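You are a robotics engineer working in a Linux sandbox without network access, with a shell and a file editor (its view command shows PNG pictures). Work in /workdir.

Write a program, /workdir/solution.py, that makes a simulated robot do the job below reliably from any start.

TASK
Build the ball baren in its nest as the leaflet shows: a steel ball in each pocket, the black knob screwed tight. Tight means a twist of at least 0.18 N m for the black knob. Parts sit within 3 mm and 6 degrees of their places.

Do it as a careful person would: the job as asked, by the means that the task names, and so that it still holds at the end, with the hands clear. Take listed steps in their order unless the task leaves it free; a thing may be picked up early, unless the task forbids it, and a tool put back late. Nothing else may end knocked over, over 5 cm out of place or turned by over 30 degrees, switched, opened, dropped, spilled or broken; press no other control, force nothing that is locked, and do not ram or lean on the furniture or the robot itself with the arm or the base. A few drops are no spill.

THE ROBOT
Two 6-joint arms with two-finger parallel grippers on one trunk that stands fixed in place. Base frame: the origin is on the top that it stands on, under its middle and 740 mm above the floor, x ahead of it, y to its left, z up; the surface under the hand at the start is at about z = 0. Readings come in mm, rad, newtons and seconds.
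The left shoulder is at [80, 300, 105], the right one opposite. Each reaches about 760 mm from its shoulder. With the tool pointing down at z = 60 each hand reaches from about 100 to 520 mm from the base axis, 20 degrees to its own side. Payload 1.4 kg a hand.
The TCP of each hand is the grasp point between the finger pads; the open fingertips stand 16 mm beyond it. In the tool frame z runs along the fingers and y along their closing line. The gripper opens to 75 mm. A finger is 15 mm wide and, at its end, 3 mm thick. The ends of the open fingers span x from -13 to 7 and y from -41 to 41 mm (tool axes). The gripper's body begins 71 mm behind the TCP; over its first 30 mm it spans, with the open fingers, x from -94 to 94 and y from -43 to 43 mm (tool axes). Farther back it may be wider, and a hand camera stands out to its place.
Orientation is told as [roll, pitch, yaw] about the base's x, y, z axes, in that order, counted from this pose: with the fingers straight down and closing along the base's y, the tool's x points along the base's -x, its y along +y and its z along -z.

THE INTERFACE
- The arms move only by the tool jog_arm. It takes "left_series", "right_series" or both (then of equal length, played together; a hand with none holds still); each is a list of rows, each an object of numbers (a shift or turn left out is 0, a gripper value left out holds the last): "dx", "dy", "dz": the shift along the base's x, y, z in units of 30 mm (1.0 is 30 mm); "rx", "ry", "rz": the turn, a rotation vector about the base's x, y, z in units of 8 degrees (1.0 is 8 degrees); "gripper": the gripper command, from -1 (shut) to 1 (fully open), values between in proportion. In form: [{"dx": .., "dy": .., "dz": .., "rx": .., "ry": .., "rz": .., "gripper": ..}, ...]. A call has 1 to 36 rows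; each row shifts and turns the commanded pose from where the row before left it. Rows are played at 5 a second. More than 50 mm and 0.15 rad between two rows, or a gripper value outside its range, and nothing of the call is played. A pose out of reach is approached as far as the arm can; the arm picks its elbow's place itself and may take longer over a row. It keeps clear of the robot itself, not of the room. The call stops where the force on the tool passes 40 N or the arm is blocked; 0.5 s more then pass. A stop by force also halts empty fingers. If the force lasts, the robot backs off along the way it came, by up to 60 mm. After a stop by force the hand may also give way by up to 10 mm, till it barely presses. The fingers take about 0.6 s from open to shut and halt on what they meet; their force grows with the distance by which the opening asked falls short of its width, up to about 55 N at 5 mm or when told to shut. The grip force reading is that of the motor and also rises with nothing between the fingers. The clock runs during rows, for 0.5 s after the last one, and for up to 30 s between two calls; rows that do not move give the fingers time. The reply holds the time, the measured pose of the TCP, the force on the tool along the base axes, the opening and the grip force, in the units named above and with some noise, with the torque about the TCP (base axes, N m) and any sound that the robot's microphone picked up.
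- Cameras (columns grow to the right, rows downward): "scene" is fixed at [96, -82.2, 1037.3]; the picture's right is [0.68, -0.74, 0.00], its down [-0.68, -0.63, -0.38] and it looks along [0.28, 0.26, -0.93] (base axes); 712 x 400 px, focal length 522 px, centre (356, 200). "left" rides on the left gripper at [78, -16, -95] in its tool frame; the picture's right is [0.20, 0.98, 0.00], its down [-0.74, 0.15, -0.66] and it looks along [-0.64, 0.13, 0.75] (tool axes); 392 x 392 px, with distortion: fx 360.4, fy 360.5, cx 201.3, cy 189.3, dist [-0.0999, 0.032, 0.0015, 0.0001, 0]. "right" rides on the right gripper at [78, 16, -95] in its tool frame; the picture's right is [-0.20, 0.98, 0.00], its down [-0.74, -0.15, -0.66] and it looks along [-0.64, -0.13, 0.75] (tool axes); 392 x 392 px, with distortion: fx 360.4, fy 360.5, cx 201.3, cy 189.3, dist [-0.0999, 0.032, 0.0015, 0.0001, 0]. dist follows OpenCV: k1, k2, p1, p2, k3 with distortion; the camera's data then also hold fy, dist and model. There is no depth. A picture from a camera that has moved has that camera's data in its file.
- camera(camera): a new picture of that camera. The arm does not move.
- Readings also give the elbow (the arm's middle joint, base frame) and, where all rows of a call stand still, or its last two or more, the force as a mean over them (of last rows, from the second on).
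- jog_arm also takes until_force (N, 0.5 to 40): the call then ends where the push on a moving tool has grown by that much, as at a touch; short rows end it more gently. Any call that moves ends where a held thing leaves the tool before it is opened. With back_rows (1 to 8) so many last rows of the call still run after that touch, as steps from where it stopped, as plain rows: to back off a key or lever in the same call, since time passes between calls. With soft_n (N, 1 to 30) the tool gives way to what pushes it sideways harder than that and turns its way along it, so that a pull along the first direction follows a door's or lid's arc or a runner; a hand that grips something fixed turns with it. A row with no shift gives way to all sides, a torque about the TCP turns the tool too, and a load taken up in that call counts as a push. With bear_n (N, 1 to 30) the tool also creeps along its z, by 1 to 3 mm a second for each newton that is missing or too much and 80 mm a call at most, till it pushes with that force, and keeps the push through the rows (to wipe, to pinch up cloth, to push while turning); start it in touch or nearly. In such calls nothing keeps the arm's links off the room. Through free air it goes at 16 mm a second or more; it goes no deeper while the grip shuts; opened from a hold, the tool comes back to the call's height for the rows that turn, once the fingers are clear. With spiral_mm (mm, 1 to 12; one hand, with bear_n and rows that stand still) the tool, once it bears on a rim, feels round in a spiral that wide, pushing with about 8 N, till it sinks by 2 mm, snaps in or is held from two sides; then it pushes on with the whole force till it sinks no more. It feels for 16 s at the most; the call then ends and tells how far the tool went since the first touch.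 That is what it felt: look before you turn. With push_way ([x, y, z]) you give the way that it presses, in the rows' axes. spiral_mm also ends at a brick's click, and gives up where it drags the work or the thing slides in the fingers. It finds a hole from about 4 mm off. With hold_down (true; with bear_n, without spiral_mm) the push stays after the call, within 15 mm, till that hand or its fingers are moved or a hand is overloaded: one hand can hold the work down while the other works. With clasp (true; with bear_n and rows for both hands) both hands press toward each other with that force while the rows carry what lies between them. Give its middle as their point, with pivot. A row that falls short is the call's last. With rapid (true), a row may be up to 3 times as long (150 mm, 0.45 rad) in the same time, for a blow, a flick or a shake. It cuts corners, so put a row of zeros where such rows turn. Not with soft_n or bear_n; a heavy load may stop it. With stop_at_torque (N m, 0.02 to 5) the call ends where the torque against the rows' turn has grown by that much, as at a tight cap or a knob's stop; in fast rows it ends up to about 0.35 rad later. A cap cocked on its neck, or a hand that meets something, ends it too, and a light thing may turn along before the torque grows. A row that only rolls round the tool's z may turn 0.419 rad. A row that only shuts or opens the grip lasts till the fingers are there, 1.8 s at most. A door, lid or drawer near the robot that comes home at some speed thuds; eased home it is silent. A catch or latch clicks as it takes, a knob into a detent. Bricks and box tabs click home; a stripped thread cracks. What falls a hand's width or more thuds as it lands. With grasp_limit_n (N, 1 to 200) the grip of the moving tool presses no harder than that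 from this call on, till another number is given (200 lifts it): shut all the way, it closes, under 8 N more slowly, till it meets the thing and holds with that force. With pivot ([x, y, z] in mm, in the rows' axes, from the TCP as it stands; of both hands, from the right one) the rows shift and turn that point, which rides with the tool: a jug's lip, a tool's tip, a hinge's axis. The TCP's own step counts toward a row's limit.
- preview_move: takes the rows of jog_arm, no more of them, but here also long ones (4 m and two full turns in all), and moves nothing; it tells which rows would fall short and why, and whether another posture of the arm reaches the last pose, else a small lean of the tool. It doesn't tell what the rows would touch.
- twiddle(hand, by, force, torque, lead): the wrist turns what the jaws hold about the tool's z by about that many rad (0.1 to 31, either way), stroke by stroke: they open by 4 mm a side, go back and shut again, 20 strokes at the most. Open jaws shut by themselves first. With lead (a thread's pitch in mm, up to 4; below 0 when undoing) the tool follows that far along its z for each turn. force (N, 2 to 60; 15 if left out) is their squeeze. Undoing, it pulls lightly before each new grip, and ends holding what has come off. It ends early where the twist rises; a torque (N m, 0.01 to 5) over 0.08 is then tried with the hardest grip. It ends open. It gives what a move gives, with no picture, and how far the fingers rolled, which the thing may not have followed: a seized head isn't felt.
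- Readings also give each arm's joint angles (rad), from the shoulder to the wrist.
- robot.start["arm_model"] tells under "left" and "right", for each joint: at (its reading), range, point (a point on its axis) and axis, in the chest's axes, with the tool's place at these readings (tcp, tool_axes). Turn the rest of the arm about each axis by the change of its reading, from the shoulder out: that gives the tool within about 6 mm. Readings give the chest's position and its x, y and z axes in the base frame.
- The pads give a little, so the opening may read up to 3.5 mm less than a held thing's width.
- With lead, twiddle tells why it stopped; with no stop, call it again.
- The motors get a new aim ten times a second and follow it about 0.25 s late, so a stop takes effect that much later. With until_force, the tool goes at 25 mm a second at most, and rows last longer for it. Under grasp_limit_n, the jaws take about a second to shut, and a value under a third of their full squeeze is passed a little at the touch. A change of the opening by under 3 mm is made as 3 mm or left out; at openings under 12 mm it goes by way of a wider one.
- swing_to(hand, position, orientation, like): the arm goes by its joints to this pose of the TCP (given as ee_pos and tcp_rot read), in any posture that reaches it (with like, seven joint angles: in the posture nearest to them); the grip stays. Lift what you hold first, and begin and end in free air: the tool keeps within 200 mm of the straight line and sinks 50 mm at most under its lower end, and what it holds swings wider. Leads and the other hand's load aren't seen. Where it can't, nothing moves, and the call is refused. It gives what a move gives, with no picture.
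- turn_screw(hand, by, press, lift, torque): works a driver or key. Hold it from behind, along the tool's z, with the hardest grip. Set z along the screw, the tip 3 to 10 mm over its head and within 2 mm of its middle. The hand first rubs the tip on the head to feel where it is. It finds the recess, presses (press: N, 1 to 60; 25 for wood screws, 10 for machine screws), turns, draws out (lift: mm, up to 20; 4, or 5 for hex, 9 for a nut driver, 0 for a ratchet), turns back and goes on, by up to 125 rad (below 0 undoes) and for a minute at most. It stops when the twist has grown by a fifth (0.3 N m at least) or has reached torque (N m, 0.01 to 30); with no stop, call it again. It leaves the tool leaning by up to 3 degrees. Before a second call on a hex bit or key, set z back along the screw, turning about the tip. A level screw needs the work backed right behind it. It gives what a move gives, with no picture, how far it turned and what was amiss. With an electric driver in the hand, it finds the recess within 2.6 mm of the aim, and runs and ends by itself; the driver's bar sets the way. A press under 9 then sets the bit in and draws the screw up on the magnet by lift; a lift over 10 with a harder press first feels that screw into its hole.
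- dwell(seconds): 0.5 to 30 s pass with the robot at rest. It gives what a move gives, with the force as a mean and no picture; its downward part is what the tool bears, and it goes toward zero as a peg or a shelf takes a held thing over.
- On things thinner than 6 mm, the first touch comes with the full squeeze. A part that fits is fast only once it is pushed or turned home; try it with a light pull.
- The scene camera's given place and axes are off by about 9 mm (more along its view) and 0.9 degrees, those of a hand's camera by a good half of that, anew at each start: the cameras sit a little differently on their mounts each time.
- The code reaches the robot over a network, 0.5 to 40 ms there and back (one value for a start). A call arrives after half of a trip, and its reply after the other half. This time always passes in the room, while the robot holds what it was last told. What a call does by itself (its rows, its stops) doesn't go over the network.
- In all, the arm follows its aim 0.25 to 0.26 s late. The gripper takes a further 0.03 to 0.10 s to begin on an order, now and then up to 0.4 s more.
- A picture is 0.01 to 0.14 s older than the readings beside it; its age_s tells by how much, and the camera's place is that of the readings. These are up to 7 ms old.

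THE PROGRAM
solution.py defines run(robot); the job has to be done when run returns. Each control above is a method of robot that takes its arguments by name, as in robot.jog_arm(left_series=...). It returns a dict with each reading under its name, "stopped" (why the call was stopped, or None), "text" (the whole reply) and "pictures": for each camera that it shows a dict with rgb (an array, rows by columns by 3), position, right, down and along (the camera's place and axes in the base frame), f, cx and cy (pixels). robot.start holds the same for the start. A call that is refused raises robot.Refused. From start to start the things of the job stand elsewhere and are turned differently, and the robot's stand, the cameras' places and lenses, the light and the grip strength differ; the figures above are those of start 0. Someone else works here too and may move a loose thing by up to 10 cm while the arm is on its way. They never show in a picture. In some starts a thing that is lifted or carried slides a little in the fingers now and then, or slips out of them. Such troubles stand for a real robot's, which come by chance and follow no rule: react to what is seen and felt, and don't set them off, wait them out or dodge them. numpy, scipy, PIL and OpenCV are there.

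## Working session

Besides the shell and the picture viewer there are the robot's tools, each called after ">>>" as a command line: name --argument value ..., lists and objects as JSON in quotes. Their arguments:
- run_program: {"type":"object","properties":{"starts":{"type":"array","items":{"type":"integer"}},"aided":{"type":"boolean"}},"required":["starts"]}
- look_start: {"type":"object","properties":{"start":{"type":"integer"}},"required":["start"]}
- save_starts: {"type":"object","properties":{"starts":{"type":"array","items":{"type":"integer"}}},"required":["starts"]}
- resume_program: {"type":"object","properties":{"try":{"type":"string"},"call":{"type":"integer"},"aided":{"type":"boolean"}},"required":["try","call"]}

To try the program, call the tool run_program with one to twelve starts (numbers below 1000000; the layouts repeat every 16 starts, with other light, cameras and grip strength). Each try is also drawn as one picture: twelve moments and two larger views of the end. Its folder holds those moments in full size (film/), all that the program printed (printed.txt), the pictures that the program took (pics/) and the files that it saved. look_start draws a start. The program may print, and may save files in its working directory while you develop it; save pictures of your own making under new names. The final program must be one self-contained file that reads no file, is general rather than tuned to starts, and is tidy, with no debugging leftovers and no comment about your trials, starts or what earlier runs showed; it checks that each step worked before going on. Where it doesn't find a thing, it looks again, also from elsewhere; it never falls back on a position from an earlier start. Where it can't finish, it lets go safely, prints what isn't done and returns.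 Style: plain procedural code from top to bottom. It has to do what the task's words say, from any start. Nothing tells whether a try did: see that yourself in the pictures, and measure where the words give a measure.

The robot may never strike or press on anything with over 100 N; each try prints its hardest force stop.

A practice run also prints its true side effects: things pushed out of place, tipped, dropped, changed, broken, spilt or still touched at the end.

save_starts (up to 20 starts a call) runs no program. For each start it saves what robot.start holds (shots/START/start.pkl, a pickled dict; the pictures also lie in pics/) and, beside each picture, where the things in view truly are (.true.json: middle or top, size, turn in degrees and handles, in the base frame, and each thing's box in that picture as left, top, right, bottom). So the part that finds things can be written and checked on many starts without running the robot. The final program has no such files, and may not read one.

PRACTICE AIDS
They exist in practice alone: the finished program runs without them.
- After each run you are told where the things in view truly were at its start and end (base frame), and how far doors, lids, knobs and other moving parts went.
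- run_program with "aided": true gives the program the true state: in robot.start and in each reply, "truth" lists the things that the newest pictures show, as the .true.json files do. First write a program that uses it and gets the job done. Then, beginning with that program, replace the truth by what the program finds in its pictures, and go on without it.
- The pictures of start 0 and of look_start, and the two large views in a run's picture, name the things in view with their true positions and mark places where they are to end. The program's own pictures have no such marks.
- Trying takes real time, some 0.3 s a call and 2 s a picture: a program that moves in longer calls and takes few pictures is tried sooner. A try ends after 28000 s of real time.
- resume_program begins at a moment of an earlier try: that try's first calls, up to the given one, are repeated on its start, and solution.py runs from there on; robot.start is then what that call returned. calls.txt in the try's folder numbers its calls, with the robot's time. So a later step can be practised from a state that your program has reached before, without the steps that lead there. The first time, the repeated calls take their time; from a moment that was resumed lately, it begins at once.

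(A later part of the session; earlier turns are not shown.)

```bash
cd /workdir; sed -n 420,800p dev/main.py
```

```text
def nearer_and_farther(view, pose, factors):
    eye = view['pose'][:3, 3]
    return [frame(pose[:3, :3], eye + factor * (pose[:3, 3] - eye)) for factor in factors]


# ---------------------------------------------------------------- fingers

# Corners of a finger in tool axes, y counted outward from its pad: the outer edge from base to tip,
# then across the tip and up the sloping side.
FINGER_OUTLINE = np.array([[5.31, 24.73, -53.0], [5.81, 15.64, -32.0], [5.65, 7.63, -12.53], [5.64, 2.68, 15.14],
                           [5.04, 0.02, 14.63], [-5.86, -0.08, 14.24], [-23.79, 0.33, -5.88], [-49.8, 2.33, -34.0]])


def finger_points(points, side, width):
    return np.asarray(points, float) * [1, side, 1] + [0, side * width / 2, 0]


def finger_edges(width):
    corners = [finger_points(FINGER_OUTLINE, side, width) for side in (-1, 1)]
    return np.vstack([line_edge(c[i], c[i + 1], count) for c in corners for i, count in enumerate((10, 10, 20, 2, 8, 12, 12))])


def mask_fingers(view, arm):
    base = [[6, 27, -75], [6, 0, -75], [-85, 2, -75]]
    hidden = np.zeros(view['free'].shape, np.uint8)
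    to_camera = inv(camera_mount(arm))
    for side in (-1, 1):
        corners = finger_points(np.vstack([FINGER_OUTLINE, base]), side, view['width'])
        for piece in ([2, 3, 4, 5], [0, 1, 2, 4, 5, 6, 7, 8, 9, 10]):
            pixels = project(arm['lens'], place(to_camera, corners[piece]))
            cv2.fillConvexPoly(hidden, cv2.convexHull(np.round(pixels).astype(np.int32)), 1)
    hidden[-45:] = 1
    view['free'][2:-2, 2:-2] = cv2.dilate(hidden, np.ones((5, 5), np.uint8))[2:-2, 2:-2] == 0


# ---------------------------------------------------------------- room to move

def hand_points(arm, width):
    """Points on the surface of the hand, in tool axes."""
    points = []
    for rise in (0, 4, 9, 15, 22, 30, 40, 50, 60, 72, 87):
        front, back = 5.5 + 0.03 * rise, -5.5 - min(rise, 0.9 * rise + 2)
        thick = np.interp(rise, [0, 27, 69, 87], [2.5, 7, 22.5, 26])
        for x in np.linspace(back, front, 3 + rise // 8):
            points += [finger_points([x, y, TIP - rise], side, width) for y in (0, thick) for side in (-1, 1)]
    points += [[x, y, -71] for x in (-94, -60, -25, 10) for y in (-45, 0, 45)]
    points += [[-94, y, z] for y in (-45, 45) for z in (-100, -170, -250)]
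    points += [arm['mount'][:3, 3] + 18 * np.array(way) for way in
               ([0, 0, 1.2], [1, 1, 0.5], [1, -1, 0.5], [-1, 1, 0.5], [-1, -1, 0.5], [1, 0, -1])]
    return np.array(points, float)


def room_over_ground(job, points):
    """Distance of each point from the table, the board, the leaflet behind it and the tub and wall to its right."""
    height = points[..., 2]
    if job['plate'] is None:
        return height - TABLE_Z
    local = (points - job['plate'][:3, 3]) @ job['board']
    return np.minimum.reduce([height - TABLE_Z, np.maximum(off_board(job, points), height - BOARD_Z),
                              0.8 * (185 - local[..., 0]) + 0.58 * height, np.maximum(local[..., 1] + 365, height - 120),
                              local[..., 1] + 620])


def off_board(job, points):
    local = (points - job['plate'][:3, 3]) @ job['board']
    return np.maximum(np.abs(local[..., 0] - 25) - 140, np.abs(local[..., 1]) - 340)


def room_between(posts, points):
    room = np.full(points.shape[:-1], np.inf)
    for (x, y), radius, top in posts:
        beside, above = np.hypot(points[..., 0] - x, points[..., 1] - y) - radius, points[..., 2] - top
        room = np.minimum(room, np.where((beside > 0) & (above > 0), np.hypot(beside, above), np.maximum(beside, above)))
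    return room


def room_around(job, points, posts):
    return np.minimum(room_over_ground(job, points), room_between(posts, points))


def posts_but(job, *left_out):
    """Upright cylinders (middle, radius, top) round the robot's feet, the work and the loose things."""
    posts = [((0, 0), 50, 600)]
    for foot in (arm['points'][0][:2] for arm in job['arms']):
        posts += [(foot, 62, 200)] + [(foot + [0, y], 42, 40) for y in (-80, 80)]
    if job['plate'] is not None and not any(item is job for item in left_out):
        posts += [(job['plate'][:2, 3], radius, top) for radius, top in job['stack']]
    for thing in job['things']:
        if not any(thing is item for item in left_out):
            posts += [(middle_of(thing)[:2], radius, top) for radius, top in bulk(thing)]
    return posts


def middle_of(thing):
    return place(thing['pose'], [UP * PARTS[thing['kind']]['profile'][[0, -1], 1].mean()])[0]


def bulk(thing):
    """Radii and tops of upright cylinders round a thing's middle that enclose it."""
    profile = PARTS[thing['kind']]['profile']
    rims = [place(thing['pose'], ring_edge(radius, height, 12)[:, :3]) for radius, height in profile]
    return [(norm(rim[:, :2] - middle_of(thing)[:2], axis=1).max(), rim[:, 2].max()) for rim in rims[1:]]


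def travel(job, arm, goal, load=(), stride=30.0, spare=10.0):
    """Goes to a true tool pose, on the lowest way that keeps the hand and its load clear."""
    for other in job['arms']:
        if other is not arm and not other['parked']:
            park(job, other)
    arm['parked'] = False
    here = joints_now(job, arm)
    there = solve(arm, goal)[0]
    ends = true_chain(arm, np.array([here, there]))[0]
    points = np.vstack([hand_points(arm, width_now(job, arm)), np.reshape(load, (-1, 3))])
    posts = posts_but(job)
    need = min(spare, room_around(job, place(ends, points), posts).min() - 1)
    lowest, best = ends[:, 2, 3].min(), None
    for height in np.arange(lowest, max(lowest + 1, 200), 15):
        raised = ends.copy()
        raised[:, 2, 3] = np.maximum(ends[:, 2, 3], height)
        over = solve(arm, raised, np.array([here, there]))[0]
        stations = [here] + [q for q, end in zip(over, ends) if end[2, 3] < height - 1] + [there]
        check = true_chain(arm, legs(arm, np.array(stations), 10))[0]
        room = room_around(job, place(check, points), posts)
        worst = min(room.min() - need, room[len(room) // 2].min() - spare if len(room) > 12 else 0)
        if best is None or worst > best[0]:
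            best = (worst, stations)
        if worst >= 0:
            break
    return follow(job, arm, legs(arm, np.array(best[1]), stride))


def ready_fingers(job, arm, width):
    """Sets an empty hand's opening, higher up if there is no room for that here."""
    points = np.vstack([hand_points(arm, between) for between in np.linspace(width_now(job, arm), width, 6)])
    if abs(width - arm['opening']) > 0.5 and room_around(job, place(tool_now(job, arm), points), posts_but(job)).min() < 8:
        rise(job, arm, STUD_Z + 12)
    set_opening(job, arm, width)


def outlook(arm, heading, reach, height, lean):
    spot = arm['points'][0] * [1, 1, 0] + [reach * np.cos(rad(heading)), reach * np.sin(rad(heading)), height]
    return frame(attitude(heading, lean), spot)


def park(job, arm):
    travel(job, arm, outlook(arm, 25 * arm['side'], 190, 165, 5))
    arm['parked'] = True


# ---------------------------------------------------------------- the plate, and calibration on it

POCKETS = POCKET_CIRCLE * np.array([[np.cos(a), np.sin(a), 0] for a in np.arange(8) * np.pi / 4])
PLATE_EDGES = np.vstack([polygon_edge(8, 50, 0, 14)] + [ring_edge(9.85, 0, 20, p) for p in POCKETS])


def fit_plate(view, guess, reach, turns=(0,), depths=(1,)):
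    poses = [pose for angle in turns for pose in nearer_and_farther(view, guess @ nudge([0, 0, 0, 0, 0, angle]), depths)]
    pose = slide_search(view, poses, PLATE_EDGES[::2], reach)[0]
    return fit_edges(view, pose, lambda _: PLATE_EDGES, [20, 20, 20, 8, 8, 8], (6, 4, 3, 2, 2, 1.5, 1.5))


def search_plate(view):
    """The best match of the plate anywhere in a picture, and its quality."""
    spots = on_level(view, np.transpose(grid([80, 196, 312], [70, 170, 270])), PLATE_Z)
    found = [fit_plate(view, frame(origin=spot), 60, (-15, 0, 15), (0.86, 0.93, 1, 1.07, 1.14))
             for spot in spots if norm(spot - view['pose'][:3, 3]) < 520]
    return max(found + [(None, 0.0)], key=lambda match: match[1])


def note_plate(job, arm, view, guess):
    """Keeps a picture's measurement of the plate for the arm's calibration."""
    pose, quality = fit_plate(view, guess, 45, (-6, -3, 0, 3, 6), (0.94, 1, 1.06))
    if quality <= 0.6:
        pose, quality = search_plate(view)
    if quality > 0.6:
        arm['plate_views'].append((view['joints'], view['reading'], inv(view['pose']) @ pose))
    return quality > 0.6


def plate_outlooks(job, arm, count):
    """Poses that show the plate from postures as unlike as can be, in a short order."""
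    plate = job['plate'][:3, 3]
    side, distance, height, yaw, lean, roll = grid(np.arange(-90, 91, 30), [40, 100, 160, 220], [115, 150, 190],
                                                   [-15, 0, 15], [-5, 10, 25], [-15, 0, 15])
    heading = bearing(arm, plate) + side
    spots = np.c_[plate[0] - distance * np.cos(rad(heading)), plate[1] - distance * np.sin(rad(heading)), height]
    poses = frame(attitude(heading + yaw, lean, roll), spots)
    seen = place(inv(poses @ camera_mount(arm)), [plate])[:, 0]
    column, row = project(arm['lens'], seen).T
    poses = poses[(np.abs(column - 196) < 70) & (row > 60) & (row < 125) & (seen[:, 2] < 330)]
    poses = poses[room_around(job, place(poses, hand_points(arm, 75)), posts_but(job)).min(1) > 22]
    joints, miss = solve(arm, poses, margin=0.08)
    poses, joints = poses[miss < 0.5], joints[miss < 0.5] * [2, 1, 1, 1, 1.5, 0.7]
    chosen = [norm(joints - joints.mean(0), axis=1).argmin()]
    while len(chosen) < count:
        chosen.append(norm(joints[:, None] - joints[chosen], axis=2).min(1).argmax())
    order = [chosen.pop(0)]
    while chosen:
        order.append(chosen.pop(norm(joints[chosen] - joints[order[-1]], axis=1).argmin()))
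    return poses[order]


def find_fingers(arm, views):
    """Measures the open fingers' edges; the brighter values of many pictures leave them on an even ground."""
    view = make_view(np.percentile([v['rgb'] for v in views], 85, axis=0), arm['lens'], arm['mount'])
    view['free'][-40:] = 0
    edges = finger_edges(75)
    pose = slide_search(view, nearer_and_farther(view, frame(), np.arange(0.84, 1.17, 0.02)), edges, 45)[0]
    pose, quality = fit_edges(view, pose, lambda _: edges, [10, 10, 10, 1, 1, 1], (8, 6, 4, 3, 2, 2))
    pixels, normals = edge_pixels(view, pose, edges)
    offsets, weights = nearest_edges(view, pixels, normals, 2)
    arm['finger_view'] = (edges[:, :3], pixels + offsets[:, None] * normals, normals * np.sqrt(weights)[:, None])
    return quality


def fit_arm(job, arm, plate_spread):
    """Finds the arm's errors that make all its pictures agree; returns how far they still disagree (mm)."""
    joints, readings, seen = map(np.array, zip(*arm['plate_views']))

    def plate_at(values):
        return job['plate'] @ nudge([values[24], values[25], 0, 0, 0, values[26]])

    def plate_misses(values):
        found = inv(plate_at(values)) @ correction(arm, joints, values[:24]) @ readings @ nudge(values[MOUNT]) @ seen
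        return np.c_[found[:, :3, 3], np.degrees(turn_vector(found[:, :3, :3])) / 0.3]

    def misses(values):
        parts = [plate_misses(values).ravel() / 0.5, values / np.r_[ERROR_SPREAD, plate_spread]]
        if arm['finger_view'] is not None:
            points, pixels, normals = arm['finger_view']
            expected = project(arm['lens'], place(inv(arm['mount'] @ nudge(values[MOUNT])), points))
            parts.append(((expected - pixels) * normals).sum(1) / 1.5)
        return np.concatenate(parts)

    values = least_squares(misses, np.r_[arm['errors'], 0, 0, 0], x_scale=np.r_[ERROR_SPREAD, plate_spread],
                           loss='soft_l1', f_scale=2, max_nfev=60).x
    spread = np.median(norm(plate_misses(values)[:, :3], axis=1))
    arm['errors'], job['plate'] = values[:24], plate_at(values)
    job['board'] = job['plate'][:3, :3]
    return spread


def survey(job, arm, headings, reach, height, lean):
    """Pictures from these headings, counted outward; the right arm keeps away from the wall."""
    views = []
    for heading in dict.fromkeys(np.minimum(headings, 60 if arm['side'] > 0 else 15)):
        travel(job, arm, outlook(arm, heading * arm['side'], reach, height, lean))
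        views.append(look(job, arm))
    return views


def calibrate(job, arm, views, plate_spread):
    """Learns where this arm's hand and camera truly are, from pictures of the plate and of its fingers."""
    for count in (10, 14):
        for goal in plate_outlooks(job, arm, count):
            travel(job, arm, goal)
            views.append(look(job, arm))
            if note_plate(job, arm, views[-1], job['plate']) and len(arm['plate_views']) in (1, 3):
                fit_arm(job, arm, plate_spread)
        if len(arm['plate_views']) >= 7 and find_fingers(arm, views) > 0.4 and fit_arm(job, arm, plate_spread) < 2:
            return
    raise Trouble('the pictures of the plate do not tell where the %s hand is' % arm['name'])


def get_bearings(job):
    """Finds the plate, calibrates both arms on it and returns pictures of the whole work place."""
    views = {arm['name']: [] for arm in job['arms']}
    for headings, reach in (((-65, -30, 5, 40), 220), ((-80, -48, -15, 20), 290), ((-85, -55, -25, 10), 150)):
        for arm in job['arms']:
            views[arm['name']] += survey(job, arm, headings, reach, 170, 5)
        pose, quality = max((search_plate(view) for view in sum(views.values(), [])), key=lambda match: match[1])
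        if quality > 0.65:
            break
    else:
        raise Trouble('the ball plate was not found')
    job['plate'] = frame(turn(UP * np.arctan2(pose[1, 0], pose[0, 0])), [pose[0, 3], pose[1, 3], PLATE_Z])
    job['board'] = job['plate'][:3, :3]
    for arm, plate_spread in zip(job['arms'], ([40, 40, 10], [0.01, 0.01, 0.01])):
        calibrate(job, arm, views[arm['name']], plate_spread)
        learn_wood(job, arm, [posed(arm, view) for view in views[arm['name']]])
        views[arm['name']] += survey(job, arm, (-75, -35, 5, 45), 170, 112, -14)
    return sum(views.values(), [])


# ---------------------------------------------------------------- the parts

# Each part is round about its z. profile: (radius, height) from its underside up; bore: its hole's radius;
# width and floor: where it is gripped and the height that the fingertips stay above; squeeze: the grip (N).
PARTS = {
    'ball': {'profile': np.array([[3, -8], [8, -3], [8, 3], [3, 8.0]]), 'bore': 0, 'width': 16, 'floor': -7, 'squeeze': 20},
    'disc': {'profile': np.array([[43, 0], [43, 4], [12, 4], [12, 14.0]]), 'bore': 4.3, 'width': 24, 'floor': 4, 'squeeze': 40},
    'ring': {'profile': np.array([[25, 0], [25, 10.0]]), 'bore': 12.5, 'width': 50, 'floor': 0, 'squeeze': 25},
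    'cover': {'profile': np.array([[51, 0], [51, 20], [20, 28], [20, 37.0]]), 'bore': 4.3, 'width': 40, 'floor': 28, 'squeeze': 40},
    'collar': {'profile': np.array([[12, 0], [12, 8.0]]), 'bore': 4.3, 'width': 24, 'floor': 0, 'squeeze': 40},
    'knob': {'profile': np.array([[13, 0], [13, 14.5], [21.2, 17.6], [21.2, 28], [12, 31.0]]), 'bore': 4.2, 'width': 43,
             'floor': 12, 'squeeze': 40},
}


def outline(kind, eye):
    """The edges of a part that are seen from this place in its own axes."""
    if kind == 'ball':
        distance, way = norm(eye), unit(eye)
        rim = ring_edge(BALL_RADIUS * np.sqrt(1 - (BALL_RADIUS / distance) ** 2), BALL_RADIUS ** 2 / distance, 32)
        axes = upright(way)
        return np.c_[rim[:, :3] @ axes.T, rim[:, 3:] @ axes.T]
    profile, bore = PARTS[kind]['profile'], PARTS[kind]['bore']
    top = profile[-1, 1]
    edges = [polygon_edge(12, radius, height, 3) if kind == 'knob' and radius > 15
             else ring_edge(radius, height, int(16 + radius)) for radius, height in profile[:4]]
    if kind != 'knob' or eye[2] < 0:
        edges.append(ring_edge(bore, top if eye[2] > 0 else 0, int(12 + bore)))
    heading, distance = np.arctan2(eye[1], eye[0]), np.hypot(eye[0], eye[1])
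    for (r0, z0), (r1, z1) in zip(profile[:-1], profile[1:]):
        grazing = (r0 + (r1 - r0) * (eye[2] - z0) / max(z1 - z0, 1e-6)) / (distance + 1e-6)
        for angle in heading + np.arccos(grazing) * np.array([-1, 1]) if abs(grazing) < 1 else ():
            way = np.array([np.cos(angle), np.sin(angle), 0])
            edges.append(line_edge(r0 * way + z0 * UP, r1 * way + z1 * UP, int((z1 - z0) / 3)))
    edges = np.vstack(edges)
    return edges[~hidden_by(kind, edges[:, :3], eye)]


def hidden_by(kind, points, eye, steps=np.geomspace(1, 70, 16)):
    """Which points a part hides from the eye, all in the part's own axes."""
    profile = PARTS[kind]['profile']
    sight = points[:, None] + unit(eye - points)[:, None] * steps[:, None]
    radius, height = np.hypot(sight[..., 0], sight[..., 1]), sight[..., 2]
    solid = radius < np.interp(height, profile[:, 1] + 1e-3 * np.arange(len(profile)), profile[:, 0]) - 0.1
    return (solid & (radius > PARTS[kind]['bore'] + 0.1) & (height > 0.1) & (height < profile[-1, 1] - 0.1)).any(1)


def upright(axis):
    """The smallest turn that brings z onto this axis."""
    swing = np.cross(UP, axis) + [1e-9, 0, 0]
    return turn(swing / norm(swing, axis=-1, keepdims=True) * np.arccos(np.clip(axis[..., 2:], -1, 1)))


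# ---------------------------------------------------------------- the work in its nest

# Heights of each part's underside: where it meets the tight spot of its way down, and where it comes to rest.
ENTRY_AND_SEAT = {'disc': (75, 28), 'ring': (42, 32), 'cover': (57, 23), 'collar': (75, 60), 'knob': (75, 68)}
STACK = list(ENTRY_AND_SEAT)
OVER_STUD = STUD_Z + 9


def on_stud(job, height, turns=0.0):
    return job['plate'] @ frame(turn(np.multiply.outer(rad(turns), UP)), (height - PLATE_Z) * UP)


def work_edges(kinds, eye):
    """The edges of the plate with these parts on it that are seen from this place in the plate's axes."""
    edges = PLATE_EDGES
    for kind in kinds:
        lift = (ENTRY_AND_SEAT[kind][1] - PLATE_Z) * UP
        hidden = hidden_by(kind, edges[:, :3] - lift, eye - lift, np.arange(1, 70, 1.5))
        edges = np.vstack([edges[~hidden], outline(kind, eye - lift) + np.r_[lift, 0, 0, 0]])
    return edges


def mask_part(view, kind, pose):
    """The picture with a part at this pose left out."""
    hull = cv2.convexHull(np.round(pixels_of(view, place(pose, rim_points(kind, 30)))).astype(np.int32))
    hidden = cv2.dilate(cv2.fillConvexPoly(np.zeros(view['free'].shape, np.uint8), hull, 1), np.ones((9, 9), np.uint8))
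    return dict(view, free=view['free'] * (hidden == 0))


def locate_work(job, view, kinds=()):
    """Follows the plate, which shifts with the board and turns a little in its nest; returns its pose as seen."""
    edges = work_edges(kinds, (inv(job['plate']) @ view['pose'])[:3, 3])
    for reach in (8, 40):
        pose = slide_search(view, [job['plate'] @ nudge([0, 0, 0, 0, 0, spin]) for spin in (-2, 0, 2)], edges, reach)[0]
        ways = on_level(view, pixels_of(view, [pose[:3, 3]]), PLATE_Z)
        pose = frame(job['plate'][:3, :3], ways[0])
        pose, quality = fit_edges(view, pose, lambda _: edges, [5, 5, 0.7, 0.3, 0.3, 3], (5, 4, 3, 2, 2, 1.5))
        job['quality'] = quality
        if quality > 0.4:
            job['plate'] = frame(turn(UP * np.arctan2(pose[1, 0], pose[0, 0])), [pose[0, 3], pose[1, 3], PLATE_Z])
            return pose
```

```bash
cd /workdir; sed -n 800,1250p dev/main.py
```

```text
            return pose
    return job['plate']


# ---------------------------------------------------------------- finding things

# Colours as logarithms against the board's wood (red over green, blue over green, brightness), and their spread.
TINTS = {'disc': ([-0.14, 0.21, 0.35], [0.05, 0.07, 0.3]), 'ring': ([0.68, 0.14, -0.85], [0.16, 0.12, 0.7]),
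         'cover': ([0.17, -0.18, -0.25], [0.045, 0.07, 0.6]), 'collar': ([0.05, -0.43, -0.3], [0.07, 0.11, 0.7]),
         'knob': ([-0.15, 0.27, -1.25], [0.09, 0.11, 0.36])}


def learn_wood(job, arm, views):
    x, y = grid(np.arange(-105, 156, 10), np.arange(-330, 331, 10))
    points = place(job['plate'], np.c_[x, y, 0 * x + BOARD_Z - PLATE_Z][np.hypot(x, y) > 75])
    colours = [sample(v['image'], pixels)[sample(v['free'], pixels) > 0.9] for v in views for pixels in [pixels_of(v, points)]]
    arm['wood'] = np.median(np.vstack(colours), axis=0)


def evidence(view, kind):
    """For each pixel, how much it looks like this part; for a ball, like the white glint on its top."""
    if kind not in view:
        logs = np.log(view['image'] / view['arm']['wood']).astype(np.float32)
        tints = np.dstack([logs[..., 0] - logs[..., 1], logs[..., 2] - logs[..., 1], logs[..., 1]])
        if kind == 'ball':
            lines = [np.eye(15), np.eye(15)[::-1], np.ones((1, 21)), np.ones((21, 1))]
            ground = np.max([cv2.morphologyEx(logs[..., 2], cv2.MORPH_OPEN, line.astype(np.uint8)) for line in lines], 0)
            white = np.clip(tints[..., 1] / 0.08 - 1, 0, 1) * np.clip((logs[..., 2] + 0.5) / 0.5, 0, 1)
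            view[kind] = np.clip((logs[..., 2] - ground - 0.1) / 0.5, 0, 1) * white * view['free']
        else:
            mean, spread = np.float32(TINTS[kind])
            view[kind] = np.exp(-0.5 * (((tints - mean) / spread) ** 2).sum(2)) * view['free']
    return view[kind]


def ground_height(job, points):
    from_plate = norm(points[..., :2] - job['plate'][:2, 3], axis=-1)
    return np.select([from_plate < 51, from_plate < 66, off_board(job, points) < 0], [PLATE_Z, 19.5, BOARD_Z], TABLE_Z)


def glints(view, middles):
    """Where balls with these middles mirror the lamps above them."""
    return pixels_of(view, middles + BALL_RADIUS * unit(unit(view['pose'][:3, 3] - middles) + UP))


def likely_places(job, views, kind):
    """Middles of what looks like this part in the pictures laid over each other, best first, with their scores."""
    step, (radius, height) = 2.5, PARTS[kind]['profile'].max(0)
    xs, ys = np.arange(20, 640, step), np.arange(-480, 680, step)
    points = np.stack(np.broadcast_arrays(xs[:, None], ys, 0), -1)
    points[..., 2] = ground_height(job, points)
    usable = (room_over_ground(job, points + 4 * UP) > 0) & (room_between(posts_but(job, job, *job['things']), points) > -12)
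    points[..., 2] += BALL_RADIUS if kind == 'ball' else 0.6 * height
    total, weights = np.zeros(usable.shape, np.float32), np.zeros(usable.shape, np.float32)
    for view in views:
        local = place(inv(view['pose']), points)
        near = (local[..., 2] < 480) & (np.abs(local[..., :2]).max(-1) < 0.62 * local[..., 2])
        pixels = glints(view, points[near]) if kind == 'ball' else pixels_of(view, points[near])
        image = cv2.dilate(evidence(view, kind), np.ones((7, 7))) if kind == 'ball' else evidence(view, kind)
        weight = sample(view['free'], pixels) * np.minimum(250 / local[near][:, 2], 1.2) ** 3
        total[near] += weight * sample(image, pixels)
        weights[near] += weight
    fused = total / (weights + 0.1) * usable
    inner, outer = (cv2.GaussianBlur(fused, (0, 0), share * radius / step) for share in ((0.25, 2) if kind == 'ball' else (0.5, 1.6)))
    scores = (inner - outer) * usable
    peaks = (scores >= cv2.dilate(scores, np.ones((int(radius / step) * 2 + 1,) * 2))) & (scores > 0.06)
    middles = points[peaks] - (0 if kind == 'ball' else 0.1 * height) * UP
    taken = (distances(middles, place(job['plate'], np.vstack([POCKETS, np.zeros(3)]))).min(1) < 10 if kind == 'ball'
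             else distances(middles, job['plate'][None, :3, 3])[:, 0] < 60)
    return sorted(zip(middles[~taken], scores[peaks][~taken]), key=lambda found: -found[1])


def cone(tilt, count):
    angles = np.arange(count) * 2 * np.pi / count
    return list(np.c_[np.sin(rad(tilt)) * np.cos(angles), np.sin(rad(tilt)) * np.sin(angles), np.cos(rad(tilt)) + 0 * angles])


def resting_poses(job, kind, middle, reach):
    """The ways in which a part may lie about here, each with its odds and how far a fit may take it (mm, degrees)."""
    radius, height = PARTS[kind]['profile'].max(0)
    around = np.vstack([middle + ring_edge(r, 0, 12)[:, :3] for r in (0, reach / 2, reach + (kind != 'ball') * radius)])
    levels = np.unique(ground_height(job, around))
    if kind == 'ball':
        return [(frame(origin=[*middle[:2], level + BALL_RADIUS]), 0, [1, 1, 0.1, 0.1, 0.1, 0.1]) for level in levels]
    flat, toppled, tilted = [4, 4, 0.5, 0.1, 0.1, 5], [4, 4, 0.5, 1, 1, 8], [4, 4, 2, 5, 5, 5]
    ways = [([UP], levels, 0, flat)]
    if kind == 'knob':
        ways += [([-UP], levels, -0.01, flat), (cone(60, 24) + cone(97, 24), levels, -0.03, toppled)]
    else:
        ways += [(cone(8, 6) + cone(17, 12) + cone(26, 12), levels[:-1], -0.05, tilted)]
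    poses = []
    for axes, heights, odds, spread in ways:
        for axis in axes:
            origin, lowest = middle - axis * height / 2, place(frame(upright(axis)), rim_points(kind))[:, 2].min()
            poses += [(frame(upright(axis), [*origin[:2], level - lowest]), odds, spread) for level in heights]
    return poses


def rim_points(kind, count=12):
    return np.vstack([ring_edge(radius, height, count)[:, :3] for radius, height in PARTS[kind]['profile']])


def colour_match(view, kind, pose, shifts):
    """How well the colours agree with the part at this pose, for each of its shifts."""
    if kind == 'ball':
        size = int(6 * view['lens']['f'] / norm(view['pose'][:3, 3] - pose[:3, 3])) | 1
        spread = cv2.dilate(evidence(view, kind), cv2.getStructuringElement(cv2.MORPH_ELLIPSE, (size, size)))
        return 1.3 * sample(cv2.blur(spread, (size // 2, size // 2)), glints(view, pose[:3, 3] + shifts))
    pixels = pixels_of(view, place(pose, rim_points(kind) * [0.75, 0.75, 0.9]) + shifts[:, None])
    return sample(evidence(view, kind), pixels).sum(1) / np.maximum(sample(view['free'], pixels).sum(1), pixels.shape[1] / 2)


def match(view, kind, pose, shifts=np.zeros((1, 3))):
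    """How well the picture's edges and colours agree with the part at this pose, for each of its shifts."""
    edges = outline(kind, (inv(pose) @ view['pose'])[:3, 3])
    normals = edge_pixels(view, pose, edges)[1]
    wanted = np.c_[normals[:, 0] ** 2 - normals[:, 1] ** 2, 2 * normals[:, 0] * normals[:, 1]]
    pixels = pixels_of(view, place(pose, edges[:, :3]) + shifts[:, None])
    free = sample(view['free'], pixels)
    agreement = ((sample(view['grain'], pixels) * wanted).sum(2) * free).sum(1) / np.maximum(free.sum(1), 0.6 * len(edges))
    detail = len(edges) / 85 if kind == 'knob' else 1
    return 0.25 + (agreement - 0.25) * detail + 0.4 * colour_match(view, kind, pose, shifts)


def best_shift(view, kind, pose, reach, ways=np.eye(3)[:2]):
    """Slides a part along two ways to where it matches best; returns the score and the pose."""
    step = norm(view['pose'][:3, 3] - pose[:3, 3]) / 150
    across = np.arange(-(reach // step), reach // step + 1) * step
    shifts = np.transpose(grid(across, across)) @ ways
    scores = match(view, kind, pose, shifts)
    return scores.max(), shifted(pose, shifts[scores.argmax()])


def best_fit(view, kind, pose, spread, rounds=1):
    """Fits a part to the picture's edges, in whichever turn about its axis matches best."""
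    reaches = (3, 2, 2, 1.5) if kind == 'ball' else (6, 4, 3, 2, 2, 1.5)
    fits = [pose @ nudge([0, 0, 0, 0, 0, spin]) for spin in ((0, 10, 20) if kind == 'knob' else (0,))]
    for _ in range(rounds):
        fits = [fit_edges(view, fit, lambda at: outline(kind, (inv(at) @ view['pose'])[:3, 3]), spread, reaches)[0] for fit in fits]
        reaches = reaches[-4:]
    return max(((match(view, kind, fit)[0], fit) for fit in fits), key=lambda found: found[0])


def measure(job, views, kind, middle, reach):
    """The best match of a part within reach (mm) of this middle, placed by a clear and late picture."""
    def merit(matches, odds):
        scores, poses = zip(*matches)
        scatter = norm(np.ptp([pose[:3, 3] for pose in poses], axis=0))
        return np.mean(scores) + odds - 0.02 * max(scatter - 2, 0) - 0.02 * min(unsupported(job, kind, poses[-1]), 6)

    tried = [([best_shift(view, kind, pose, reach) for view in views], odds, spread)
             for pose, odds, spread in resting_poses(job, kind, middle, reach)]
    tried.sort(key=lambda way: -merit(*way[:2]))
    fitted = [([best_fit(view, kind, pose, spread) for view, (_, pose) in zip(views, matches)], odds)
              for matches, odds, spread in tried[:5]]
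    matches, odds = max(fitted, key=lambda way: merit(*way))
    scores, poses = zip(*matches)
    return {'kind': kind, 'pose': poses[np.argmax(scores + 0.1 * np.arange(len(views)))], 'score': merit(matches, odds)}


def unsupported(job, kind, pose):
    """How far a part at this pose would float above the ground or reach into it (mm)."""
    if kind == 'ball':
        points = pose[:3, 3] + np.vstack([ring_edge(r, -np.sqrt(64 - r * r), 12)[:, :3] for r in (1.5, 4, 6)])
    else:
        points = place(pose, np.vstack([rim_points(kind) * [share, share, 1] for share in (0.5, 0.75, 1)]))
    gaps = np.maximum(points[:, 2] - ground_height(job, points), -np.abs(off_board(job, points)))
    return max(abs(gaps.min()) - 1, 0)


def distances(points, others):
    return norm(points[:, None, :2] - others[None, :, :2], axis=2)


def clearest(views, kind, middle, count):
    """The pictures that show most of a part at this place, and from nearest."""
    rim = middle + ring_edge(PARTS[kind]['profile'][:, 0].max(), 0, 16)[:, :3]
    worth = [sample(view['free'], pixels_of(view, rim)).mean() / norm(view['pose'][:3, 3] - middle) for view in views]
    return [views[i] for i in np.argsort(worth)[-count:] if worth[i] >= 0.5 * max(worth)]


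def take_stock(job, views):
    """Lists the loose balls and parts that these pictures show."""
    def doubts(kind, middle):
        return sum(other == kind and norm(middle - spot) < 12 for other, spot in job['not_found_at'])

    job['things'] = []
    for kind in STACK[len(job['mounted']):]:
        found = [measure(job, clearest(views, kind, middle, 2), kind, middle, 25)
                 for middle, _ in likely_places(job, views, kind)[:5 if kind == 'knob' else 2]]
        found.sort(key=lambda thing: thing['score'] - 0.15 * doubts(kind, middle_of(thing)))
        job['things'] += [thing for thing in found if thing['score'] > 0.5][-1:]
    parts = [(middle_of(thing)[:2], *size) for thing in job['things'] for size in bulk(thing)]
    for middle, score in likely_places(job, views, 'ball'):
        sure = score > (0.55 if doubts('ball', middle) else 0.2)
        if sure and room_between(parts, middle) > 0 and len(loose(job, 'ball')) < sum(~job['filled']):
            job['things'].append({'kind': 'ball', 'pose': frame(origin=middle), 'score': score})


def loose(job, kind):
    return [thing for thing in job['things'] if thing['kind'] == kind]


def forget(job, thing):
    job['things'] = [other for other in job['things'] if other is not thing]


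def look_again(job):
    """Surveys the work place anew, from other places each time."""
    job['surveys'] += 1
    twist, views = (0, 12, -12)[job['surveys'] % 3], []
    for arm in sorted(job['arms'], key=lambda arm: arm['parked']):
        ready_fingers(job, arm, 75)
        views += survey(job, arm, np.array([-75, -50, -25, 0, 30]) + twist, 300 + twist, 165, 5)
        views += survey(job, arm, np.array([45, 5, -35, -70]) - twist, 170, 112, -14 + abs(twist))
    take_stock(job, views)


# ---------------------------------------------------------------- taking and carrying

SWINGS, LEANS = grid(np.arange(-105, 106, 15), np.arange(-40, 41, 5))
PLAIN_COSTS = 0.15 * np.abs(LEANS - 6) + 0.02 * np.abs(SWINGS)
KNOB_RIM = 22.8


def axis_of(thing):
    return UP if thing['kind'] == 'ball' else thing['pose'][:3, 2]


def tilt_of(axis):
    return np.degrees(np.arccos(np.clip(axis[..., 2], -1, 1)))


def toppled(thing):
    return thing['kind'] == 'knob' and tilt_of(axis_of(thing)) > 35


def holds_on(thing, yaw, lean):
    """Tool poses that grip a thing across its axis, with the fingertips just clear of what is under them."""
    if toppled(thing):
        rotation, rim = attitude(yaw, lean), place(thing['pose'], [KNOB_RIM * UP])[0]
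        return frame(rotation, rim - rotation @ (FINGERTIPS - 4.5 * UP))
    rotation = upright(axis_of(thing)) @ attitude(yaw, lean)
    rise = PARTS[thing['kind']]['floor'] + 1 + 5.5 * np.abs(np.sin(rad(lean)))
    return frame(rotation, thing['pose'][:3, 3] + np.multiply.outer(rise, axis_of(thing)) - rotation @ FINGERTIPS)


def yaws_for(job, arm, thing):
    """The headings to take a thing from, in step with the board's edges or with the knob's flats."""
    yaws, axis = bearing(arm, middle_of(thing)) + SWINGS, axis_of(thing)
    way, step = job['board'][:, 0], 15
    if thing['kind'] == 'knob':
        way, step = (axis, 180) if abs(axis[2]) < 0.8 else (thing['pose'][:3, 0], 30)
    heading = np.degrees(np.arctan2(way[1], way[0]))
    return heading + step * np.round((yaws - heading) / step)


def hold_costs(job, arm, poses, width, posts, rises=(0, 30)):
    """How awkward each tool pose is: crowded, far out or near the joints' limits; infinite where it cannot be taken."""
    points = place(poses, hand_points(arm, width))
    ground = room_over_ground(job, points)
    high = hand_points(arm, width)[:, 2] < -40
    room = np.minimum(room_between(posts, points).min(-1), ground[:, high].min(-1) - 6)
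    costs = 2 * np.maximum(7 - room, 0) + 8 * np.maximum(2 - room, 0) + 20 * np.maximum(0.5 - ground.min(-1), 0)
    costs += 1.5 * np.maximum(7 - np.maximum(off_board(job, points), points[..., 2] - BOARD_Z).min(-1), 0)
    for rise in rises:
        joints, miss = solve(arm, shifted(poses, rise * UP))
        slack = np.minimum(joints - arm['range'][:, 0], arm['range'][:, 1] - joints).min(-1)
        stretch = np.maximum(1.3 - joints[..., 2], 0)
        costs = costs + np.where(miss < 0.5, 15 * np.maximum(0.2 - slack, 0) + 3 * stretch, np.inf)
    return costs


def plan_hold(job, thing, onward):
    """The best arm, yaw and lean to take a thing with; onward(arm) adds the cost of what follows."""
    plans = []
    for arm in job['arms']:
        yaws = yaws_for(job, arm, thing)
        poses = holds_on(thing, yaws, LEANS)
        costs = hold_costs(job, arm, poses, PARTS[thing['kind']]['width'] + 14, posts_but(job, thing)) + PLAIN_COSTS
        costs += 0.01 * norm(middle_of(thing)[:2] - arm['points'][0][:2]) + arm['parked']
        if toppled(thing):
            askew = np.degrees(np.arccos(np.clip(-poses[:, :3, 2] @ axis_of(thing), -1, 1)))
            costs += 2 * np.maximum(askew - LEANS.max() + 5, 0)
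        elif np.isfinite(costs).any():
            costs += onward(arm)
        for name, spot, yaw in job['failed_holds']:
            costs += 15 * (name == arm['name']) * (norm(spot - middle_of(thing)) < 12) * (np.abs(yaws - yaw) < 25)
        plans.append((costs.min(), arm, yaws[costs.argmin()], LEANS[costs.argmin()]))
    cost, arm, yaw, lean = min(plans, key=lambda plan: plan[0])
    return (arm, yaw, lean) if np.isfinite(cost) else None


def look_at(job, arm, middle, distance, yaw, lean):
    """A picture with this place above the fingertips, taken as near to this yaw and lean as the arm allows."""
    yaws = bearing(arm, middle) + SWINGS
    rotations = attitude(yaws, LEANS)
    spot = arm['mount'][:3, 3] * [1, 0, 1] + distance * np.array([-np.sin(rad(29)), 0, np.cos(rad(29))])
    poses = frame(rotations, middle - rotations @ spot)
    costs = hold_costs(job, arm, poses, arm['opening'], [(at, r + 5, top + 5) for at, r, top in posts_but(job)], (0,))
    costs += 0.1 * np.abs(yaws - yaw) + 0.1 * np.abs(LEANS - lean)
    if np.isfinite(costs.min()):
        travel(job, arm, poses[costs.argmin()])
    return look(job, arm)


def threaded(job, thing):
    """Whether a part is on the stud."""
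    return thing['kind'] != 'ball' and norm(middle_of(thing)[:2] - job['plate'][:2, 3]) < 20


def examine(job, arm, thing, yaw, lean):
    """Looks at a thing from close by and notes where it lies; tells whether it is there."""
    kind, middle = thing['kind'], middle_of(thing)
    radius = PARTS[kind]['profile'][:, 0].max()
    aside = -55 * np.sign(yaw - bearing(arm, middle) + 1e-6)
    on_a_step = np.ptp(ground_height(job, middle + ring_edge(14, 0, 12)[:, :3])) > 0
    swings = (-aside, aside, 0) if kind == 'knob' else (aside, 0) if on_a_step else (0,)
    ready_fingers(job, arm, PARTS[kind]['width'] + 14)
    if threaded(job, thing):
        thing.update(find_on_stud(job, arm, kind) or {'score': 0})
        return thing['score'] > 0
    views = [look_at(job, arm, middle, 145 + radius, yaw + swing, lean) for swing in swings]
    for reach in (9, 30):
        found = measure(job, views, kind, middle, reach)
        if kind == 'ball' and in_a_pocket(job, views[-1], middle_of(found)):
            read_pockets(job, views[-1])
        elif found['score'] > (0.8 if kind == 'ball' else 0.65) and (reach > 9 or norm(middle_of(found) - middle) < 8):
            thing.update(found)
            return True
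    return False


def holding(job, arm, kind):
    return 0.8 * PARTS[kind]['width'] - 1 < width_now(job, arm) < PARTS[kind]['width'] + 4


def eased(job, arm, thing, hold):
    """The hold, for a ball set off a little along the pads if that gives the fingers more room."""
    offsets = np.array([0, -2.5, 2.5]) * (thing['kind'] == 'ball')
    poses = shifted(hold, np.multiply.outer(offsets, unit(hold[:3, 0] * [1, 1, 0])))
    costs = hold_costs(job, arm, poses, PARTS[thing['kind']]['width'] + 14, posts_but(job, thing))
    return poses[(costs + 0.6 * np.abs(offsets)).argmin()]


def grasp(job, arm, thing, hold):
    """Comes down on a thing and grips it; returns its pose in the tool's axes, or None with the hand drawn back."""
    kind = thing['kind']
    clear = max(top for _, top in bulk(thing)) + 12
    set_opening(job, arm, PARTS[kind]['width'] + 14)
    travel(job, arm, shifted(hold, (clear - place(hold, [FINGERTIPS])[0, 2]) * UP))
    settle(job, arm, shifted(hold, (clear - 6 - place(hold, [FINGERTIPS])[0, 2]) * UP), 2.5, 2)
    move(job, arm, shifted(hold, 2 * UP), 4, until_force=12)
    if settle(job, arm, hold, 1.0, 4) < 3:
        squeeze(job, arm, PARTS[kind]['squeeze'])
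        if holding(job, arm, kind):
            forget(job, thing)
            grip = inv(tool_now(job, arm)) @ thing['pose']
            return shifted(grip, -place(inv(tool_now(job, arm)), [middle_of(thing)])[0] * [0, 1, 0])
    set_opening(job, arm, PARTS[kind]['width'] + 14)
    rise(job, arm, clear)
    return None


def fetch(job, kind, onward):
    """Finds a thing of this kind and lifts it; returns the arm and the grip, or None after a miss."""
    if not loose(job, kind):
        look_again(job)
    if not loose(job, kind):
        return None
    thing = loose(job, kind)[0]
    plan = plan_hold(job, thing, onward)
    for _ in range(3):
        if plan is None or not examine(job, plan[0], thing, *plan[1:]):
            job['not_found_at'].append((kind, middle_of(thing)))
            forget(job, thing)
            return None
        seen_by, plan = plan[0], plan_hold(job, thing, onward)
        if plan is not None and plan[0] is seen_by:
            arm, yaw, lean = plan
            grip = grasp(job, arm, thing, eased(job, arm, thing, holds_on(thing, yaw, lean)))
            if grip is None:
                job['failed_holds'].append((arm['name'], middle_of(thing), yaw))
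                return None
            arm['load'] = (kind, grip)
            lift = OVER_STUD - thing['pose'][2, 3] if threaded(job, thing) else 20
            rise(job, arm, place(tool_now(job, arm), [FINGERTIPS])[0, 2] + lift)
            if holding(job, arm, kind):
                return arm, grip
            job['things'].append(thing)
            return None
    return None


def squeeze(job, arm, force):
    arm['opening'] = 0.0
    play(job, arm, [{'gripper': -1.0}] + [{}] * 5, grasp_limit_n=force)


# ---------------------------------------------------------------- the balls

def pocket_holds(job, arm, pocket, ball_in_tool):
    """Tool poses that hold a ball over a pocket with the fingertips just clear of the plate, and their costs."""
    spot = place(job['plate'], POCKETS)[pocket]
    rotations = attitude(bearing(arm, spot) + SWINGS, LEANS)
    poses = frame(rotations, spot - rotations @ ball_in_tool)
    poses[:, 2, 3] += PLATE_Z + 1.5 - place(poses, [[-6, 0, TIP], [5, 0, TIP]])[:, :, 2].min(1)
    posts = posts_but(job, job) + [(job['plate'][:2, 3], 4, STUD_Z), (job['plate'][:2, 3], 12, 28)]
    posts += [(other[:2], 6, 27.5) for other in place(job['plate'], POCKETS)[job['filled']]]
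    return poses, hold_costs(job, arm, poses, 24, posts, (0, 30)) + PLAIN_COSTS


def in_a_pocket(job, view, middle):
    """Whether the ball that a picture shows at this place is one of those in the pockets."""
    ways = unit(np.vstack([middle, place(job['plate'], POCKETS - 3 * UP)]) - view['pose'][:3, 3])
    return norm(ways[1:] - ways[0], axis=1).min() * norm(middle - view['pose'][:3, 3]) < 3.5


def read_pockets(job, view):
    """Notes which pockets hold a ball, of those that this picture leaves no doubt about; returns those."""
    middles = place(locate_work(job, view), POCKETS - 3 * UP)
    sight = middles[:, None] + (view['pose'][:3, 3] - middles)[:, None] * np.linspace(0, 1, 120)[:, None]
    hidden = room_between([(job['plate'][:2, 3], 4, STUD_Z)], sight).min(1) < 8
    rims = pixels_of(view, middles[:, None] + ring_edge(6, 6, 8)[:, :3])
    shine = colour_match(view, 'ball', frame(), middles)
    roundness = np.array([best_shift(view, 'ball', frame(origin=middle), 1.6)[0] for middle in middles])
    full, empty = (shine > 0.55) | (roundness > 0.85), (shine < 0.3) & (roundness < 0.7)
    shown = ~hidden & (sample(view['free'], rims).min(1) > 0.9) & (full | empty)
    job['filled'][shown] = full[shown]
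    return shown


def check_pockets(job, arm):
    """Looks at the plate till each pocket has been seen."""
    ready_fingers(job, arm, 75)
    middle, seen = job['plate'][:3, 3], np.zeros(len(POCKETS), bool)
    for swing in (-35, 35, 0, 70):
        seen |= read_pockets(job, look_at(job, arm, middle, 215, bearing(arm, middle) + swing, 10))
        if seen.all():
            return


def put_ball(job):
    """Brings one ball to an empty pocket."""
    first = np.argmin(job['filled'])
    taken = fetch(job, 'ball', lambda arm: min(pocket_holds(job, arm, first, FINGERTIPS - 6 * UP)[1].min(), 60))
    if taken is None:
        return
    arm, grip = taken
    while holding(job, arm, 'ball'):
        options = [(pocket, *pocket_holds(job, arm, pocket, grip[:3, 3])) for pocket in np.flatnonzero(~job['filled'])]
```

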